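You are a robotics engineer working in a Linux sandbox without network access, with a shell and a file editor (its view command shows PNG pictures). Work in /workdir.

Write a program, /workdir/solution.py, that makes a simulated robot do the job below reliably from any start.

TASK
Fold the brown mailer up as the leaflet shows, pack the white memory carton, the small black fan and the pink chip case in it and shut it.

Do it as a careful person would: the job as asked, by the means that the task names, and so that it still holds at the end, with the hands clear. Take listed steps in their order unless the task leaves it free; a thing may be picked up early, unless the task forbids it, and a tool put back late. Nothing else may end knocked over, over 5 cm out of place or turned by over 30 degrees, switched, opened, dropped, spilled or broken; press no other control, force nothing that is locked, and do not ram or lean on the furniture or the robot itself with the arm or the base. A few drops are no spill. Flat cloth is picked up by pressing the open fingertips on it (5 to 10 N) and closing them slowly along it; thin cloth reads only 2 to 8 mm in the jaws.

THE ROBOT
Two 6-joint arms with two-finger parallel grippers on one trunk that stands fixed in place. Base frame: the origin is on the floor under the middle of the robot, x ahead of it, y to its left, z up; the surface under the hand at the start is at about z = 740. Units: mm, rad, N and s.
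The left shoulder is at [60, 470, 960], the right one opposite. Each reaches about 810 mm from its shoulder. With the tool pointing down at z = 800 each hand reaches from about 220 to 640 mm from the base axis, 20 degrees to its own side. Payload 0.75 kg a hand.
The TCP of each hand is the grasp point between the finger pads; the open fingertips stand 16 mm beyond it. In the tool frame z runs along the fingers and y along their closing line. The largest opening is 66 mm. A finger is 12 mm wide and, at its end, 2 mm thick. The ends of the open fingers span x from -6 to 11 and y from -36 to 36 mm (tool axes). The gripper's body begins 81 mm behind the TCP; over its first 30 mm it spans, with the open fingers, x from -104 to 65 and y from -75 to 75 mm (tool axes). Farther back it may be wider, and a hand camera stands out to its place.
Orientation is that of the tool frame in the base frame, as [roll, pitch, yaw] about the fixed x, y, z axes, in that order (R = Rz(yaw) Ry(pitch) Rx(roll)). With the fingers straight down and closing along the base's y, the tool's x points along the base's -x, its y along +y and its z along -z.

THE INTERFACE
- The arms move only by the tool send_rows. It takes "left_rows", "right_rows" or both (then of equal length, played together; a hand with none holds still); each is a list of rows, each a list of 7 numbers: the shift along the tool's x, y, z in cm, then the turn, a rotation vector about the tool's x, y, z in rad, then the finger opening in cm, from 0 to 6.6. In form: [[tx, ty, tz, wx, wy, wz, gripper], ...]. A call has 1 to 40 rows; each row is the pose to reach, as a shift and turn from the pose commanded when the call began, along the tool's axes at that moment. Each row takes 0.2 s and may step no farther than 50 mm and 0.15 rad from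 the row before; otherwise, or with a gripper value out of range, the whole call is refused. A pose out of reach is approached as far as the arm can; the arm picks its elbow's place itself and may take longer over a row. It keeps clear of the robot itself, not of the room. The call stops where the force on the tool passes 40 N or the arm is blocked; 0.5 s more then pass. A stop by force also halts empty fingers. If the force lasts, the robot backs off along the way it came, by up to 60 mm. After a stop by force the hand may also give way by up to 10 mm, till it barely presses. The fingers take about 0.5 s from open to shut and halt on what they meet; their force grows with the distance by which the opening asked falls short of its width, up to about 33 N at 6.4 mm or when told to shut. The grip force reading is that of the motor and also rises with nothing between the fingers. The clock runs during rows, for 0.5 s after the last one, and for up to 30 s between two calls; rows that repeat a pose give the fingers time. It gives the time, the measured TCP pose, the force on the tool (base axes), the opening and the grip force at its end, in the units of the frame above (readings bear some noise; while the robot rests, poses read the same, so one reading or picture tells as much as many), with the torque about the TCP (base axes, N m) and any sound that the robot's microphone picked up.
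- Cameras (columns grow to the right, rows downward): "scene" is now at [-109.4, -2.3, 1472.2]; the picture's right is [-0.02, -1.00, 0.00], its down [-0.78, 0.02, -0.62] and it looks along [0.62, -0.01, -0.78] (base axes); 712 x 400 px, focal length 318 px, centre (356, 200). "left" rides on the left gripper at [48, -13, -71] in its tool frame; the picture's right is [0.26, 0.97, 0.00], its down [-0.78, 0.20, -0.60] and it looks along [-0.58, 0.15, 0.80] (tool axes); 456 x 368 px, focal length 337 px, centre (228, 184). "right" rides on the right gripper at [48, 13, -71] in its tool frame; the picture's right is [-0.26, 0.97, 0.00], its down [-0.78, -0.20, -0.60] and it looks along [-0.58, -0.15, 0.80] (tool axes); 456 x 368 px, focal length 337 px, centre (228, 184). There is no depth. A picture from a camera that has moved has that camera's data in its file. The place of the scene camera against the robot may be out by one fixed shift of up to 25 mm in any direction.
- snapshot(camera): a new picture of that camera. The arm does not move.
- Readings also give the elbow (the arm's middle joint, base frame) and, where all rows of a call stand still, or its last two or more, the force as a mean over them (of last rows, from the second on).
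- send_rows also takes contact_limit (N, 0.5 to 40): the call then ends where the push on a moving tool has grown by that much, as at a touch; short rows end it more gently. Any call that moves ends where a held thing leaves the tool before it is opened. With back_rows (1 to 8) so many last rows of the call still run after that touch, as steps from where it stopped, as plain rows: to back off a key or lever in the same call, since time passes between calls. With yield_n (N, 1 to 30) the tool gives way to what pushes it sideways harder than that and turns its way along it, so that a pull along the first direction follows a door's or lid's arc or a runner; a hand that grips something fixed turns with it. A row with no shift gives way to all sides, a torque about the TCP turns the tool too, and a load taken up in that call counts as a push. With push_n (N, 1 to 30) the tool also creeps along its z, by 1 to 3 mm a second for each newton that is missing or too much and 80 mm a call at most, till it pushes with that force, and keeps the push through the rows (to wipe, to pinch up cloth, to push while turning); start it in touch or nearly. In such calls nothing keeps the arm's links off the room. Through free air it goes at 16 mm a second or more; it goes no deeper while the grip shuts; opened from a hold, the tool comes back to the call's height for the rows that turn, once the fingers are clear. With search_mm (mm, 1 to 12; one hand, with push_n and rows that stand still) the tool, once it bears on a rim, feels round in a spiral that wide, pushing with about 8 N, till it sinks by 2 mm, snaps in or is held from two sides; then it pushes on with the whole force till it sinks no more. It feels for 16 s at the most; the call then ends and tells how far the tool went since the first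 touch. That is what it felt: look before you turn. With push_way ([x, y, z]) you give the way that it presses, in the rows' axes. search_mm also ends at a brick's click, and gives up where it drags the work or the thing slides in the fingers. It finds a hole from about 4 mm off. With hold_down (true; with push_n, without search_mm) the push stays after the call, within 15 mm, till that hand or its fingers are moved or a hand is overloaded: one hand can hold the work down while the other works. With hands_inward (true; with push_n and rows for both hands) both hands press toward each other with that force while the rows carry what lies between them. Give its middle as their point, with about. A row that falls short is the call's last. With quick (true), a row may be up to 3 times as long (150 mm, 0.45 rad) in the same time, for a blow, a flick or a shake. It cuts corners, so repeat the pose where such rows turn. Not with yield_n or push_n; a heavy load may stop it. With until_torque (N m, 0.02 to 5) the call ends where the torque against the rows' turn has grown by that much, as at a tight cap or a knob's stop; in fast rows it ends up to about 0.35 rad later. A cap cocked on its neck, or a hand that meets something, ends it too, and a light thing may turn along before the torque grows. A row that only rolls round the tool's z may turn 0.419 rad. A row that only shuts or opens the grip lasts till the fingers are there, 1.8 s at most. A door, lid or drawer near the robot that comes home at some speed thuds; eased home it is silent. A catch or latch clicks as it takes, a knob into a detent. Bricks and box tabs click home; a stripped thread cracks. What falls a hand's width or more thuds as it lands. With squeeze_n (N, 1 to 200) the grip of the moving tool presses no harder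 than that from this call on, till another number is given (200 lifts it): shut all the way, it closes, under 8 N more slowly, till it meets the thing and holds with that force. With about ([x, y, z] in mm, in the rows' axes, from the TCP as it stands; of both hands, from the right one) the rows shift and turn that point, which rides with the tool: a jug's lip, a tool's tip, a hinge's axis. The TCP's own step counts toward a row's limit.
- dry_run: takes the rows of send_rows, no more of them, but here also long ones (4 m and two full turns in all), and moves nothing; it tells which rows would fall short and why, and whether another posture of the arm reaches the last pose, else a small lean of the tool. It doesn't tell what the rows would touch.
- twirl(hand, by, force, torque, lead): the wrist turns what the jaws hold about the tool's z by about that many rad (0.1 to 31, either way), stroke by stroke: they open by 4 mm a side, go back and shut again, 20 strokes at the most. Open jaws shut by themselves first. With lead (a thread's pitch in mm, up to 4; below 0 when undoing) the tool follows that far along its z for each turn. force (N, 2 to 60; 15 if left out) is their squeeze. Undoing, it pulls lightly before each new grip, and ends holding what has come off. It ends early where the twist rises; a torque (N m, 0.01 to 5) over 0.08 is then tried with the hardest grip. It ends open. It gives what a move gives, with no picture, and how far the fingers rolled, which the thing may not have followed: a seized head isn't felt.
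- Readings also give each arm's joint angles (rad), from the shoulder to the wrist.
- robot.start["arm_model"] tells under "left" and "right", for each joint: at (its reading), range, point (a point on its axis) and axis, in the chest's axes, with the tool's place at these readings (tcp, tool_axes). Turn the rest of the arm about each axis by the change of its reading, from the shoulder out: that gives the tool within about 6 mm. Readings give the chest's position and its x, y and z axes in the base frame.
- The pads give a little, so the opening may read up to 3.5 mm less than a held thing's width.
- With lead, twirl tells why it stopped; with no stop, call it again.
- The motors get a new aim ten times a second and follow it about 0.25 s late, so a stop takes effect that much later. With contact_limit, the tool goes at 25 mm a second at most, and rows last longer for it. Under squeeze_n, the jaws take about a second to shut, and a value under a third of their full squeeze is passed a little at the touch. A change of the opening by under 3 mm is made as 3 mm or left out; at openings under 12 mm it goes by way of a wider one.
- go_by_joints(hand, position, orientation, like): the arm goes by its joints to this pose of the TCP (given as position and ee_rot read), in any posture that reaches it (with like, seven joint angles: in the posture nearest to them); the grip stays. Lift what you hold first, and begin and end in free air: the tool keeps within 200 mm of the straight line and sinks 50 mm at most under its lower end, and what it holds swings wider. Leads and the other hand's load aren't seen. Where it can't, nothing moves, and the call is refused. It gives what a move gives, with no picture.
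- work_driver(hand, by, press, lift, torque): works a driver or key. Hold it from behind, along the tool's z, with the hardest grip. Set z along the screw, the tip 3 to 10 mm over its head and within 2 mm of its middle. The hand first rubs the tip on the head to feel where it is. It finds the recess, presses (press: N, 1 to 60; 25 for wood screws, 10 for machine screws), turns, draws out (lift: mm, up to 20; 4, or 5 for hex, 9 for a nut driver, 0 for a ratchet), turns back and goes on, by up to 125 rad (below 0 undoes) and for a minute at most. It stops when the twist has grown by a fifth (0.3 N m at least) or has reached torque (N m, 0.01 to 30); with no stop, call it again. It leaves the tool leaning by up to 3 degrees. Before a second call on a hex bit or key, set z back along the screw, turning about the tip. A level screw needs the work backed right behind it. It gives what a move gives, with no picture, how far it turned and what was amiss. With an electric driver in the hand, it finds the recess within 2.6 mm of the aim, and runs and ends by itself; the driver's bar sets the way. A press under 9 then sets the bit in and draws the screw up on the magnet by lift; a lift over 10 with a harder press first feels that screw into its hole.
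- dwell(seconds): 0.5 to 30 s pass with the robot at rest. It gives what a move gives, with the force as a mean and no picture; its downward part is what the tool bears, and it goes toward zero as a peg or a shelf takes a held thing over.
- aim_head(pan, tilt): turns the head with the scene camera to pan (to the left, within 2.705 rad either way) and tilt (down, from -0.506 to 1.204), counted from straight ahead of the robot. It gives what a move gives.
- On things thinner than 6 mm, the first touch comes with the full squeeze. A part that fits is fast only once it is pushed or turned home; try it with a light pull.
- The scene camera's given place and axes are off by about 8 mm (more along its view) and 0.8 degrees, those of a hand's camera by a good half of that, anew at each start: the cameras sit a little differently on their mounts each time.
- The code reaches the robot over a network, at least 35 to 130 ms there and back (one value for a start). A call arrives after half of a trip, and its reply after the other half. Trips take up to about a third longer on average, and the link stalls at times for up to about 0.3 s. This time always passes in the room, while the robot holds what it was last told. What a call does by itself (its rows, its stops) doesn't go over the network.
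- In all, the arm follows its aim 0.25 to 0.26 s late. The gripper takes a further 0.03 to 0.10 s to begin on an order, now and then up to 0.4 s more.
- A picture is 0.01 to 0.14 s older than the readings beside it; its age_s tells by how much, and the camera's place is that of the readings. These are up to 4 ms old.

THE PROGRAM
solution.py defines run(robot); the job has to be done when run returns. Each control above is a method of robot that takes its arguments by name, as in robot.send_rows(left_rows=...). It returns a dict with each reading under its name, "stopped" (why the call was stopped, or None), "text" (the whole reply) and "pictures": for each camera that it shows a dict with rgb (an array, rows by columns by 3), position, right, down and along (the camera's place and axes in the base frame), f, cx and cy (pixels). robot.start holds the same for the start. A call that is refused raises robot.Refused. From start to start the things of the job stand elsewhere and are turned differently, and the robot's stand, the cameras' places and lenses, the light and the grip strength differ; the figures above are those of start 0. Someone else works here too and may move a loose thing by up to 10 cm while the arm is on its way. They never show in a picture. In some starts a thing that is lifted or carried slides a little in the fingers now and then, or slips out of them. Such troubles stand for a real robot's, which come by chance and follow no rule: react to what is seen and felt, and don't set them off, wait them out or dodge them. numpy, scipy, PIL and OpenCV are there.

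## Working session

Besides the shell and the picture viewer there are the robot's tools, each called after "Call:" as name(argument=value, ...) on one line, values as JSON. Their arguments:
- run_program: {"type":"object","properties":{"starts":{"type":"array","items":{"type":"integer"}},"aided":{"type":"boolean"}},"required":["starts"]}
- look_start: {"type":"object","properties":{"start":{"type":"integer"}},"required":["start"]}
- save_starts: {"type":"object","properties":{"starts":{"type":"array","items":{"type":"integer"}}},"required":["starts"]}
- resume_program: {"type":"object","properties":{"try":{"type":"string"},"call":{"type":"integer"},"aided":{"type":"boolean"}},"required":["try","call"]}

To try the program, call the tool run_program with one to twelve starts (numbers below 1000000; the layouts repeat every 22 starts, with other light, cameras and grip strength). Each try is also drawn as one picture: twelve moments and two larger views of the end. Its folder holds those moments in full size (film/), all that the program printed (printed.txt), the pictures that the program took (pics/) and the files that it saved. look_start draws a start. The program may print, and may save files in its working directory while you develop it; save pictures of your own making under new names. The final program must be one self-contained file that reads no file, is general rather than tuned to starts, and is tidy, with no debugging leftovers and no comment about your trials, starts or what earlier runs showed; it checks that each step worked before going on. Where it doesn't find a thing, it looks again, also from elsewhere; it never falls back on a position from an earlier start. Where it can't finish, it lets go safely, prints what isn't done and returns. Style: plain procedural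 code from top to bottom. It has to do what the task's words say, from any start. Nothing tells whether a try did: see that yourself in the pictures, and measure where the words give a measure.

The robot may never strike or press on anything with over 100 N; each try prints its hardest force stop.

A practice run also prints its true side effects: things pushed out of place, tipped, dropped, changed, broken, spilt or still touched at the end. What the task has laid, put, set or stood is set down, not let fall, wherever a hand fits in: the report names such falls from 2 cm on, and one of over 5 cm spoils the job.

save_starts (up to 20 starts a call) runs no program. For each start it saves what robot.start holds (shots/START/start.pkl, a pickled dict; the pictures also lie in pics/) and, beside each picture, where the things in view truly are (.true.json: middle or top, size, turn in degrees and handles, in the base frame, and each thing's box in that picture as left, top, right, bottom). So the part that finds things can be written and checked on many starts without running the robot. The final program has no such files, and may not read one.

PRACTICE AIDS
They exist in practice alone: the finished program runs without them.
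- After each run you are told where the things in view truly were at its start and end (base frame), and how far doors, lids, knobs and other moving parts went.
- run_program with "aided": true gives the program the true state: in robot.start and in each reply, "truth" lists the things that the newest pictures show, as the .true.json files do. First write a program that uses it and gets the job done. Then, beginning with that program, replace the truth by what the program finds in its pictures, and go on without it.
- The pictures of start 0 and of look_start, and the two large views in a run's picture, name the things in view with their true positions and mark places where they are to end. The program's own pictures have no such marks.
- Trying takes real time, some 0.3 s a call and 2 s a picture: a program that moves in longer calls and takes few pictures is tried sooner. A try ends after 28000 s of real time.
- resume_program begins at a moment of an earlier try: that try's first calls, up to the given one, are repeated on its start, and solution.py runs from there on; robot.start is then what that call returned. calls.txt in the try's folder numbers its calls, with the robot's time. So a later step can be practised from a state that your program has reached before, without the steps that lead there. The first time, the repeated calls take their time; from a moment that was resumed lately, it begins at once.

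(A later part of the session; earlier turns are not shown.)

```bash
cd /workdir && cat src/a_core.py src/b_mailer.py
```

```text
"""Fold the brown mailer, pack the carton, the fan and the chip case in it, and shut it."""
import cv2
import numpy as np
from scipy.ndimage import map_coordinates
from scipy.optimize import least_squares
from scipy.spatial.transform import Rotation

HANDS = ('left', 'right')
SIDES = {'left': 1, 'right': -1}
TABLE = 740.
X, Y, Z = np.eye(3)
DOWN = np.diag([-1., 1, -1])
TIP = np.array([3., 0, 16])
JOINTS = [0, 1, 3, 4, 5, 6]
STIFFNESS = np.array([125., 260, 230, 42, 60, 17])

ARM = {}
NOW = {}


class GiveUp(Exception):
    """A step cannot be done."""


# ---------------------------------------------------------------- poses

def unit(v):
    return np.asarray(v, float) / np.linalg.norm(v)


def spin(vector):
    return cv2.Rodrigues(np.asarray(vector, float))[0]


def turn(axis, degrees):
    return spin(unit(axis) * np.radians(degrees))


def turn_vector(R):
    return Rotation.from_matrix(R).as_rotvec()


def pose(R, p):
    M = np.eye(4)
    M[:3, :3], M[:3, 3] = R, p
    return M


def inverse(M):
    return pose(M[:3, :3].T, -M[:3, :3].T @ M[:3, 3])


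def apply(M, points):
    return np.asarray(points, float) @ M[:3, :3].T + M[:3, 3]


def squared_up(R):
    U, _, V = np.linalg.svd(R)
    return U @ V


def heading(M):
    return np.degrees(np.arctan2(M[1, 0], M[0, 0]))


def wrapped(degrees):
    return (degrees + 180) % 360 - 180


def lean(azimuth, tilt, yaw):
    """Fingers down and closing along the y axis turned by yaw, then tilted to point toward the azimuth."""
    return turn(turn(Z, azimuth)[:, 1], -tilt) @ turn(Z, yaw) @ DOWN


def at(R, p, point=TIP):
    """The tool pose that puts a point of the tool at p."""
    return pose(R, np.asarray(p, float) - R @ np.asarray(point, float))


# ---------------------------------------------------------------- kinematics

def chain(hand, q):
    arm, A, points, axes = ARM[hand], np.eye(4), [], []
    for point, axis, angle in zip(arm['points'], arm['axes'], q - arm['zero']):
        points.append(A[:3, :3] @ point + A[:3, 3])
        axes.append(A[:3, :3] @ axis)
        R = spin(axis * angle)
        A = A @ pose(R, point - R @ point)
    return A @ arm['tool'], np.array(points), np.array(axes)


def forward(hand, q):
    return chain(hand, q)[0]


def jacobian(hand, q):
    M, points, axes = chain(hand, q)
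    return M, np.vstack([np.cross(axes, M[:3, 3] - points).T, axes.T])


def solve(hand, goal, q, margin=.03):
    """Joint angles near q for a pose, and how far they miss it (mm)."""
    low, high = ARM[hand]['range'].T
    for _ in range(40):
        M, J = jacobian(hand, q)
        J[3:] *= 200
        error = np.r_[goal[:3, 3] - M[:3, 3], 200 * turn_vector(goal[:3, :3] @ M[:3, :3].T)]
        if np.linalg.norm(error) < .03:
            break
        step = np.linalg.solve(J.T @ J + 25 * np.eye(6), J.T @ error)
        q = np.clip(q + step * min(1, .3 / np.abs(step).max()), low + margin, high - margin)
    return q, np.linalg.norm(error)


def joints(hand):
    return ARM[hand]['q'] + ARM[hand]['offset']


def tool(hand):
    return forward(hand, joints(hand))


def aimed(hand):
    return forward(hand, ARM[hand]['aim'])


def tip(hand, point=TIP):
    return apply(tool(hand), point)


# ---------------------------------------------------------------- moving

def take_readings(reply):
    NOW['reply'] = reply
    for hand in HANDS:
        arm = ARM[hand]
        arm['read'] = pose(Rotation.from_euler('xyz', reply[hand + '_ee_rot']).as_matrix(), reply[hand + '_position'])
        arm['q'] = solve(hand, arm['read'], np.array(reply[hand + '_joint angles'])[JOINTS], -.1)[0]
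        arm['width'] = reply[hand + '_gripper_width']


def connect(robot, start):
    NOW.update(robot=robot)
    for hand in HANDS:
        model = start['arm_model'][hand]
        chest = np.array(start['chest position']).round(-1)
        ARM[hand] = dict(
            zero=np.array(model['at'])[JOINTS], range=np.array(model['range'])[JOINTS],
            points=np.array(model['point'])[JOINTS] + chest, axes=[unit(model['axis'][j]) for j in JOINTS],
            tool=pose(squared_up(np.array(model['tool_axes']).T), np.array(model['tcp']) + chest),
            offset=np.zeros(6), bias=np.zeros(6), way=np.zeros(6), grip=66., adrift=True)
    take_readings(start)
    for arm in ARM.values():
        arm['command'], arm['aim'] = arm['read'], arm['q']


def lead(hand, q, way, push):
    """How far the command must lead the joints against their sag, their friction and a force at the fingertips."""
    sag = np.radians([0, .05 + .8 * q[1], -.1, 0, .1, 0])
    friction = np.radians([.14, .8 + .5 * q[1], .3, .2, .22, .2])
    M, J = jacobian(hand, q)
    torque = J.T @ np.r_[push, np.cross(M[:3, :3] @ TIP, push)] / 1000
    return friction * way - sag + ARM[hand]['bias'] + torque / STIFFNESS


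def between(A, B, share):
    R = A[:3, :3] @ spin(turn_vector(A[:3, :3].T @ B[:3, :3]) * share)
    return at(R, apply(A, TIP) * (1 - share) + apply(B, TIP) * share)


def steps_between(A, B, step):
    far = np.linalg.norm(apply(A, TIP) - apply(B, TIP)) / step
    return int(max(far, np.linalg.norm(turn_vector(A[:3, :3].T @ B[:3, :3])) / min(.135, step / 120))) + 1


def send(commands, **options):
    """Play lists of commanded poses, 40 rows at a time; False if the robot stopped early."""
    for first in range(0, max(map(len, commands.values())), 40):
        rows = {}
        for hand, poses in commands.items():
            back = inverse(ARM[hand]['command'])
            rows[hand + '_rows'] = [
                [*map(float, (back @ M)[:3, 3] / 10), *map(float, turn_vector((back @ M)[:3, :3])),
                 float(ARM[hand]['grip'] / 10)] for M in poses[first:first + 40]]
        reply = NOW['robot'].send_rows(**rows, **options)
        take_readings(reply)
        for hand, poses in commands.items():
            ARM[hand]['command'] = poses[first:first + 40][-1]
            ARM[hand]['adrift'] |= bool(reply['stopped']) or 'short by' in reply['text']
            if reply['stopped']:
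                ARM[hand].update(command=ARM[hand]['read'], aim=joints(hand))
        if reply['stopped']:
            return False
    return True


def anchor(hand):
    """Rows count from the robot's own commanded pose: make it the one kept here. Needs free air."""
    arm = ARM[hand]
    try:
        take_readings(NOW['robot'].go_by_joints(
            hand=hand, position=arm['command'][:3, 3].tolist(), like=list(NOW['reply'][hand + '_joint angles']),
            orientation=Rotation.from_matrix(arm['command'][:3, :3]).as_euler('xyz').tolist()))
        arm['adrift'] = False
    except NOW['robot'].Refused:
        pass


def in_small_steps(commands, step=45.):
    """Put rows between commanded poses that lie too far apart for one row."""
    hands = list(commands)
    result = {hand: [] for hand in hands}
    last = {hand: ARM[hand]['command'] for hand in hands}
    for row in zip(*commands.values()):
        count = 1 + int(max(max(np.linalg.norm(M[:3, 3] - last[hand][:3, 3]) / step,
                                np.linalg.norm(turn_vector(M[:3, :3] @ last[hand][:3, :3].T)) / .14)
                            for hand, M in zip(hands, row)))
        for hand, M in zip(hands, row):
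            result[hand] += [between(last[hand], M, (i + 1) / count) for i in range(count)]
            last[hand] = M
    return result


def travel(paths, step=25., push=None, rest=1, **options):
    """Lead the true tools of one or both hands through equally many poses, on from their last aims."""
    poses = {hand: [aimed(hand)] for hand in paths}
    for goals in zip(*paths.values()):
        count = max(steps_between(poses[hand][-1], goal, step) for hand, goal in zip(paths, goals))
        for hand, goal in zip(paths, goals):
            poses[hand] += [between(poses[hand][-1], goal, (i + 1) / count) for i in range(count)]
    commands = {}
    for hand in paths:
        arm, commands[hand] = ARM[hand], []
        q = arm['aim']
        force = np.asarray((push or {}).get(hand, np.zeros(3)), float)
        for goal in poses[hand][1:]:
            last, (q, miss) = q, solve(hand, goal, q)
            if miss > 8:
                raise GiveUp('a place is out of reach of the %s hand' % hand)
            arm['way'] = np.clip(arm['way'] + (q - last) / np.radians(.12), -1, 1)
            commands[hand].append(forward(hand, q - arm['offset'] + lead(hand, q, arm['way'], force)))
        commands[hand] += commands[hand][-1:] * rest
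        arm['aim'] = q
    return send(in_small_steps(commands, min(45., 1.6 * step)), **options)


def move(hand, path, grip=None, push=None, **options):
    if grip is not None:
        ARM[hand]['grip'] = grip
    return travel({hand: path if isinstance(path, list) else [path]},
                  push=None if push is None else {hand: push}, **options)


def place(hand, path, tolerance=1., tries=4, **options):
    """Move through free air and correct until the fingertips are at the last pose."""
    goal = path[-1] if isinstance(path, list) else path
    move(hand, path, **options)
    for _ in range(tries):
        if np.linalg.norm(tip(hand) - apply(goal, TIP)) < tolerance:
            break
        arm = ARM[hand]
        arm['bias'] = np.clip(arm['bias'] + .5 * (arm['aim'] - joints(hand)), -.015, .015)
        arm['aim'] = joints(hand)
        move(hand, goal, rest=0)
    return np.linalg.norm(tip(hand) - apply(goal, TIP))


def posture_for(hand, path):
    """The joint angles at the first pose from which the arm follows the whole path best, and its miss (mm)."""
    low, high = ARM[hand]['range'].T
    found = []
    for roll in (-2.2, -.7, .7, 2.2):
        first = solve(hand, path[0], np.r_[.8, .5, 1.4, 0, 1.2, roll])[0]
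        q, miss, room = first, 0, 1
        for goal in path:
            q, error = solve(hand, goal, q)
            miss, room = max(miss, error), min(room, *(q - low), *(high - q))
        found.append((round(miss) - room, miss, first))
    _, miss, first = min(found, key=lambda entry: entry[0])
    return first, miss


def swing(hand, goal, ahead=(), grip=None, **options):
    """Go by the joints through free air, into the posture that suits the poses ahead."""
    arm = ARM[hand]
    q, miss = posture_for(hand, [goal, *ahead])
    if miss > 8:
        raise GiveUp('a place is out of reach of the %s hand' % hand)
    arm['bias'] = np.zeros(6)
    count = int(np.abs((q - arm['aim']) / [.07, .07, .09, .12, .12, .12]).max()) + 1
    move(hand, [forward(hand, arm['aim'] + (q - arm['aim']) * (i + 1) / count) for i in range(count)],
         grip, step=40, **options)
    if arm['adrift']:
        anchor(hand)


def set_grip(hand, width, rest=1, **options):
    ARM[hand]['grip'] = width
    return send({hand: [ARM[hand]['command']] * rest}, **options)

# ---------------------------------------------------------------- the mailer
# Its frame: origin under the middle of the base, u (x) toward the lid, v (y) to the left.

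CARD = 2.6


def mirrored(half):
    return half + [(u, -v) for u, v in half[::-1]]


def mailer_panels():
    """For each panel: its parent, a point and the axis of its crease, and its outline in the flat blank."""
    panels = {
        'base': (None, (0, 0), X, mirrored([(-59, 98.2), (59, 98.2)])),
        'front': ('base', (-59, 0), Y, mirrored(
            [(-111.5, 3), (-114.5, 7.5), (-122, 10.5), (-122, 95.5), (-59, 95.5)])),
        'back': ('base', (59, 0), -Y, mirrored([(59, 95.5), (121.9, 95.5)])),
        'lid': ('back', (121.9, 0), -Y, mirrored([(121.9, 87.6), (236.1, 87.6)])),
        'tuck': ('lid', (236.1, 0), -Y, mirrored(
            [(236.1, 82.5), (273, 82.5), (283, 79.7), (290.7, 72.3), (293.7, 61.5)]))}
    ear = [(62.3, 95.5), (62.3, 149.8), (104, 149.8), (119, 123), (119, 95.5)]
    sides = {
        'front ear': ('front', 95, [(-u, v) for u, v in ear[::-1]]),
        'back ear': ('back', 95, ear),
        'wing': ('lid', 87.3, [(124.8, 87.6), (129.2, 104.6), (144.8, 122.7), (172.4, 141), (211.3, 141), (229.5, 87.6)]),
        'outer': ('base', 98.25, [(-60.5, 98.2), (-60.5, 161.4), (60.5, 161.4), (60.5, 98.2)]),
        'top': ('outer', 161.4, [(-56.5, 161.4), (-56.5, 168.1), (56.5, 168.1), (56.5, 161.4)]),
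        'inner': ('top', 168.1, [(-56.5, 168.1), (-53.2, 229.2), (-42, 229.2), (-40, 231.6), (-22, 231.6), (-20, 229.2),
                                 (20, 229.2), (22, 231.6), (40, 231.6), (42, 229.2), (53.2, 229.2), (56.5, 168.1)])}
    for side, sign in SIDES.items():
        for name, (parent, v, outline) in sides.items():
            panels[side + ' ' + name] = (parent if parent in panels else side + ' ' + parent, (0, sign * v), sign * X,
                                         [(a, sign * b) for a, b in outline[::sign]])
    return panels


PANELS = mailer_panels()


def folded(angles):
    """Where each panel lies in the mailer's frame when its creases stand at these angles."""
    frames = {}
    for name, (parent, point, axis, _) in PANELS.items():
        point, R = np.r_[point, CARD / 2], spin(axis * np.radians(angles.get(name, 0.)))
        frames[name] = frames.get(parent, np.eye(4)) @ pose(R, point - R @ point)
    return frames
```

```bash
cd /workdir && for f in dbg p1 p2 p3 mk; do echo "#### $f"; cat dev/$f.py; done; cat o
```

```text
#### dbg

# ======== dev harness
import pickle, copy
np.set_printoptions(precision=1,suppress=True,linewidth=220)
DBG=dict(n=0,S={},log=[],truth=[],A={})
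OFF6={'left':np.radians([-0.7,0.02,-0.28,3.23,-0.63,-0.36]),'right':np.radians([-0.23,-0.22,0.06,0.69,0.08,-3.04])}
def say(*a): print(DBG['n'],*a,file=DBG['out'],flush=True)
class Spy:
    def __init__(s,r): s.r=r; s.start=r.start; s.Refused=r.Refused
    def __getattr__(s,k):
        def f(**kw):
            keep(); r=getattr(s.r,k)(**kw); DBG['n']+=1; note(r)
            if r.get('stopped') or 'short' in r['text']: say('STOP',r.get('stopped'),[l[:200] for l in r['text'].split('\n') if 'short' in l])
            if k=='go_by_joints': say('GO',r['t'],(np.array(r[kw['hand']+'_position'])-kw['position']),r['text'][-300:].replace('\n',' | ')[:0])
            return r
        return f
def note(r):
    if r.get('truth'):
        DBG['truth']=r['truth']; DBG['A']={t['name'][13:]:t['now'] for t in r['truth'] if 'now' in t and t['name'].startswith('brown')}
        for t in r['truth']:
            if t['name']=='brown mailer': DBG['B']=pose(turn(Z,t['yaw']+90),[t['centre'][0],t['centre'][1],740]); DBG['m']=t
def keep():
    DBG['S'][DBG['n']]=pickle.dumps((ARM,{k:v for k,v in NOW.items() if k not in('robot','reply')}))
def mark(name): keep(); DBG['S']['@%d'%DBG['n']]=DBG['S'][DBG['n']]; say('MARK',name)
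def st(h,tag='',point=TIP):
    B=NOW.get('box',DBG.get('B')); r=NOW['reply']; m=DBG['m']
    A={''.join(w[0] if w not in('wing','wall','top') else w[:2] for w in k.split()):round(v) if abs(v)>5 else v for k,v in DBG['A'].items() if abs(v)>2.9}
    say(tag,h[0],apply(inverse(B),tip(h,point)),'g',r[h+'_gripper_width'],r[h+'_grasp_force'],'F',(np.array(r[h+'_force'])@B[:3,:3]).round(0),str(A).replace("'",''),apply(inverse(B),m['centre']).round(0),round(wrapped(m['yaw']+90-heading(B))),m['tilt'],*[l for l in r['text'].split('\n') if not l.startswith(('left_','right_','t:','chest','head','left joints','right joints','stops so','stopped in','left hand out','right hand out'))])
def snap(c='scene'): return NOW['robot'].snapshot(camera=c)['pictures'][c]
def begin(robot):
    DBG['out']=open('out.txt','w'); note(robot.start); robot=Spy(robot)
    if STATE:
        DBG['n']=STATE[0]; a,n=pickle.loads(STATE[1]); ARM.update(a); NOW.update(n); NOW['robot']=robot; NOW['reply']=robot.start
        for h in HANDS: ARM[h].setdefault('adrift',True)
        if 'left_position' in robot.start: take_readings(robot.start)
    else: connect(robot,robot.start)
    return robot
def run(robot):
    robot=begin(robot)
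    try: main(robot)
    except GiveUp as e: say('GIVEUP',e); print('GIVEUP',e)
    finally: keep(); pickle.dump(DBG['S'],open('states.pkl','wb'))
#### p1
def bx(R,p,point=TIP): return NOW['box']@at(R,p,point)
def bv(v): return NOW['box'][:3,:3]@np.asarray(v,float)
def btip(h,point=TIP): return apply(inverse(NOW['box']),tip(h,point))
def sync(): NOW['box']=DBG['B']
def press(h,R,p,F,grip,point=TIP,high=90):
    p=np.array(p,float)
    place(h,[bx(R,p+Z*high,point),bx(R,p+Z*8,point)],grip=grip,squeeze_n=200)
    move(h,bx(R,p,point),step=6,push=-Z*F); st(h,'pressed',point)
def drag(h,x,y,yaw,uv=(0,30)):
    sync(); G=pose(turn(Z,yaw),[x,y,740]); R=lean(0,0,0); p=np.r_[uv,2.6]
    press(h,R,p,15,66,high=50); goal=G@at(R,p)
    F=7*unit(goal[:3,3]-tool(h)[:3,3])-Z*15
    move(h,goal,step=8,push=F); st(h,'dragged')
    move(h,pose(np.eye(3),Z*60)@tool(h)); sync(); st(h,'up'); say(NOW['box'][:3,3],heading(NOW['box']))
def low_finger(R,w=66): return np.array([3,-np.sign(R[2,1])*w/2,16])
def scoop(h,edge,az,yaw,L,tilt=5,sq=3,gap=2.5,step=8,top=40):
    R=lean(az,tilt,yaw); t=low_finger(R); n=turn(Z,az)[:,0]; e=np.r_[edge,0]-gap*n
    press(h,R,e-Z*.5,2,66,t)
    set_grip(h,0,squeeze_n=sq,rest=3); st(h,'closed',t)
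    p=btip(h,t)
    move(h,[bx(R,p+Z*z+n*(z*.15+L-np.sqrt(L*L-z*z)),t) for z in np.arange(8,top+1,8)],step=step+1,push=bv(n*4)); st(h,'raised',t)
    return R,t
def ready(h,d,push=(0,0,0),**o):
    arm=ARM[h]; q=joints(h); dq=np.linalg.solve(jacobian(h,q)[1],np.r_[d,0,0,0])
    arm['way']=np.clip(dq/np.radians(.03),-1,1)
    return send(in_small_steps({h:[forward(h,arm['q']+lead(h,q,arm['way'],np.array(push,float)))]}),**o)
def scoop(h,edge,az,yaw,L,tilt=4,sq=5,top=40,k=1.):
    R=lean(az,tilt,yaw); t=low_finger(R); n=turn(Z,az)[:,0]; e=np.r_[edge,0]-1.5*n
    press(h,R,e,1,66,t,high=60); ready(h,Z)
    set_grip(h,0,squeeze_n=sq,rest=2); st(h,'closed',t)
    p=btip(h,t)
    move(h,[bx(R,p+Z*z+n*(min(z,10)*k+z*z/2/L),t) for z in np.arange(4,top+1,4)],push=bv(n*4)); st(h,'raised',low_finger(R,ARM[h]['width']))
    return R
def arc(hinge,n,r,a,off=2):
    a=np.radians(a); return np.r_[hinge,1.3]+n*(-r*np.cos(a)-off*np.sin(a))+Z*(r*np.sin(a)-off*np.cos(a))
def offs():
    for h in HANDS: ARM[h]['aim']=ARM[h]['aim']+OFF6[h]-ARM[h]['offset']; ARM[h]['offset']=OFF6[h]
def wait(s): take_readings(NOW['robot'].dwell(seconds=s))
def up(h,d=60,**o): move(h,pose(np.eye(3),Z*d)@aimed(h),**o)
def lidpt(th,lam,r,v):
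    a,b=np.radians([th,th+lam]); return np.array([59+63*np.cos(a)+r*np.cos(b),v,1.3+63*np.sin(a)+r*np.sin(b)])
def ramp(h,goal,way,push=(0,0,0),rows=6,**o):
    arm=ARM[h]; q=solve(h,goal,joints(h))[0]; dq=np.linalg.solve(jacobian(h,q)[1],np.r_[way,0,0,0])
    arm['way']=np.clip(dq/np.radians(.03),-1,1); C=forward(h,q-arm['offset']+lead(h,q,arm['way'],np.array(push,float)))
    return send({h:[between(arm['command'],C,(i+1)/rows) for i in range(rows)]},**o)
def carry(h,x,y,yaw,**o):
    G=pose(turn(Z,yaw),[x,y,740]); move(h,G@inverse(NOW['box'])@aimed(h),step=15,**o); NOW['box']=G; st(h,'carried')
def radial(h,p,least=25):
    d=apply(NOW['box'],p)[:2]-ARM[h]['points'][0][:2]
    return np.degrees(np.arctan2(d[1],d[0]))-heading(NOW['box']),np.clip((np.linalg.norm(d)-560)/3.3,least,45)
def earpt(wall,side,e,r=38,off=10,z=32,a=None):
    s=SIDES[side]; F=folded({wall:a,side+' '+wall+' ear':e})[side+' '+wall+' ear']; k=1 if wall=='back' else -1
    return apply(F,[k*(59+z),s*(95+r),1.3-off])
def about(p,axis,deg):
    R=turn(axis,deg); p=np.array(p,float); return NOW['box']@pose(R,p-R@p)@inverse(NOW['box'])
#### p2
def pliers(top=105):
    sync(); h='left'; v=55
    def F(a,r,z=2,side=0):
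        c,s=turn(Z,a)[:2,0]; return bx(turn(Y,a-90)@lean(-90,side,-90),[-59-r*c,v,1.3+z+r*s])
    R=lean(0,32,-90); c,s=turn(Z,32)[:2,0]; E=np.array([-59-63*c,v,1.3+63*s]); n=np.array([np.cos(np.radians(32)),0,np.sin(np.radians(32))])
    G=lambda d: bx(R,E+n*(4-d*.1)+R[:,2]*d)
    swing(h,G(-70),[G(15),F(120,35)],grip=44); place(h,[G(-15),G(19)],tolerance=2); st(h,'in')
    set_grip(h,0,squeeze_n=200,rest=2); st(h,'shut')
    up(h,24,step=8); st(h,'up'); sync(); r=44
    move(h,[F(a,r) for a in (65,80,95,top)],step=12); st(h,top)
    move(h,[F(90,r)],step=15)
    move(h,[F(90,r,0,s) for s in (10,20,33)],step=15,push=-Z*4); st(h,'turned'); sync()
def raise_side(h,g,pivot,u=25):
    s=SIDES[h]; H=aimed(g); R=lean(-s*112,40,-s*22); t=low_finger(R)
    def P(a,r=112,off=1.3):
        c,n=turn(Z,a)[:2,0]; return bx(R,[u,s*(98.25+r*c+off*n),1.3+r*n-off*c],t)
    swing(h,bx(R,[u,s*265,80],t),[P(0),P(95)],grip=66)
    move(g,about([0,-s*pivot,0],s*X,np.degrees(64/(229+pivot)))@H,step=10); st(g,'tilted')
    place(h,[bx(R,[u,s*245,22],t),bx(R,[u,s*210,15],t)],tolerance=3); st(h,'under',t)
    move(g,H,step=10,push=-Z*10); st(g,'flat')
    move(h,[P(a,np.interp(a,[7,40,90],[113,110,100])) for a in (14,20,28,36,48,60,75,90,97)],step=12); st(h,97,t)
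    wait(3)
    move(h,[P(a,105) for a in (75,55,35)]+[P(35,150),bx(R,[u,s*280,140],t)],step=20); st(h,'off',t)
def roll(h,yaw=180,tag=''):
    s=SIDES[h]; R=lean(0,0,yaw); k=-s*np.sign(R[1,1]); t=[3,k*33,16]
    def A(v,z,w=66): return bx(R,[0,s*v,z],[3,k*w/2,16])
    swing(h,A(230,120),[A(62,28)],grip=66); place(h,A(215,68),tolerance=3); st(h,'at',t)
    for P in (((180,75),(150,92),(120,102),(100,104),(80,101)),((62,92),),((54,76),),((52,56),)):
        move(h,[A(*p) for p in P],step=12); st(h,P[-1],t)
    
    for v,z,w in ((54,50,54),(58,36,46),(64,24,38),(72,18,30)):
        move(h,A(v,z,w),grip=w,step=10,rest=2); st(h,(v,z,w),[3,k*w/2,16])
    move(h,bx(R,[0,s*94,23]),grip=0,rest=1,step=3,squeeze_n=200); st(h,'shut')
    for _ in range(3):
        if ARM[h]['width']<10: break
        set_grip(h,0,rest=3); st(h,'shut')
    mark('shut')
    set_grip(h,0,rest=3,squeeze_n=6); st(h,'light')
    for z in (17,12):
        move(h,bx(R,[0,s*94,z]),rest=2,step=4,push=-Z*5); st(h,z)
#### p3
def lidframe(lam,th=88): return folded({'back':th,'lid':lam})['lid']
def wingpt(side,w,lam,r=68,d=36,off=6):
    return apply(folded({'back':88,'lid':lam,side+' wing':w})[side+' wing'],[121.9+r,SIDES[side]*(87.3+d),1.3-off])
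def tuckpose(lam,phi,v,yaw,side=0,d=14,az=90):
    F=folded({'back':88,'lid':lam,'tuck':phi})['tuck']
    return at(turn(Y,90-88-lam-phi)@lean(az,side,yaw),apply(F,[236.1+d,v,1.3]))
def vpose(lam,yaw,w=30,psi=33,d1=29,lift=0,v=0):
    R=turn(Y,90-88-lam+psi)@lean(0,0,yaw); k=np.sign((R.T@turn(Y,90-88-lam+psi)@X)[1])
    return at(R,apply(lidframe(lam),[236.1-d1+lift,v,0]),[3,k*w/2,16])
#### mk
# mk.py files... [@run:call]: build solution.py (dev), with the state at that call embedded
import sys,pickle,glob,base64,os
S=None; src=''
for a in sys.argv[1:]:
    if a[0]=='@':
        r,n=a[1:].split(':'); L=pickle.load(open(glob.glob(f'/workdir/runs/{r}_*')[0]+'/states.pkl','rb')); S=(int(n),L.get('@'+n,L[int(n)]))
    else: src+=open((glob.glob(f'/workdir/src/{a}*.py')+glob.glob(f'/workdir/dev/{a}.py'))[0]).read()+'\n'
open('/workdir/solution.py','w').write(src+'import base64\nSTATE=pickle.loads(base64.b64decode(%r))\n'%base64.b64encode(pickle.dumps(S)))
#!/bin/bash
d=$(ls -d /workdir/runs/${1}* | tail -1); echo $d; cut -c1-${W:-260} $d/out.txt
```

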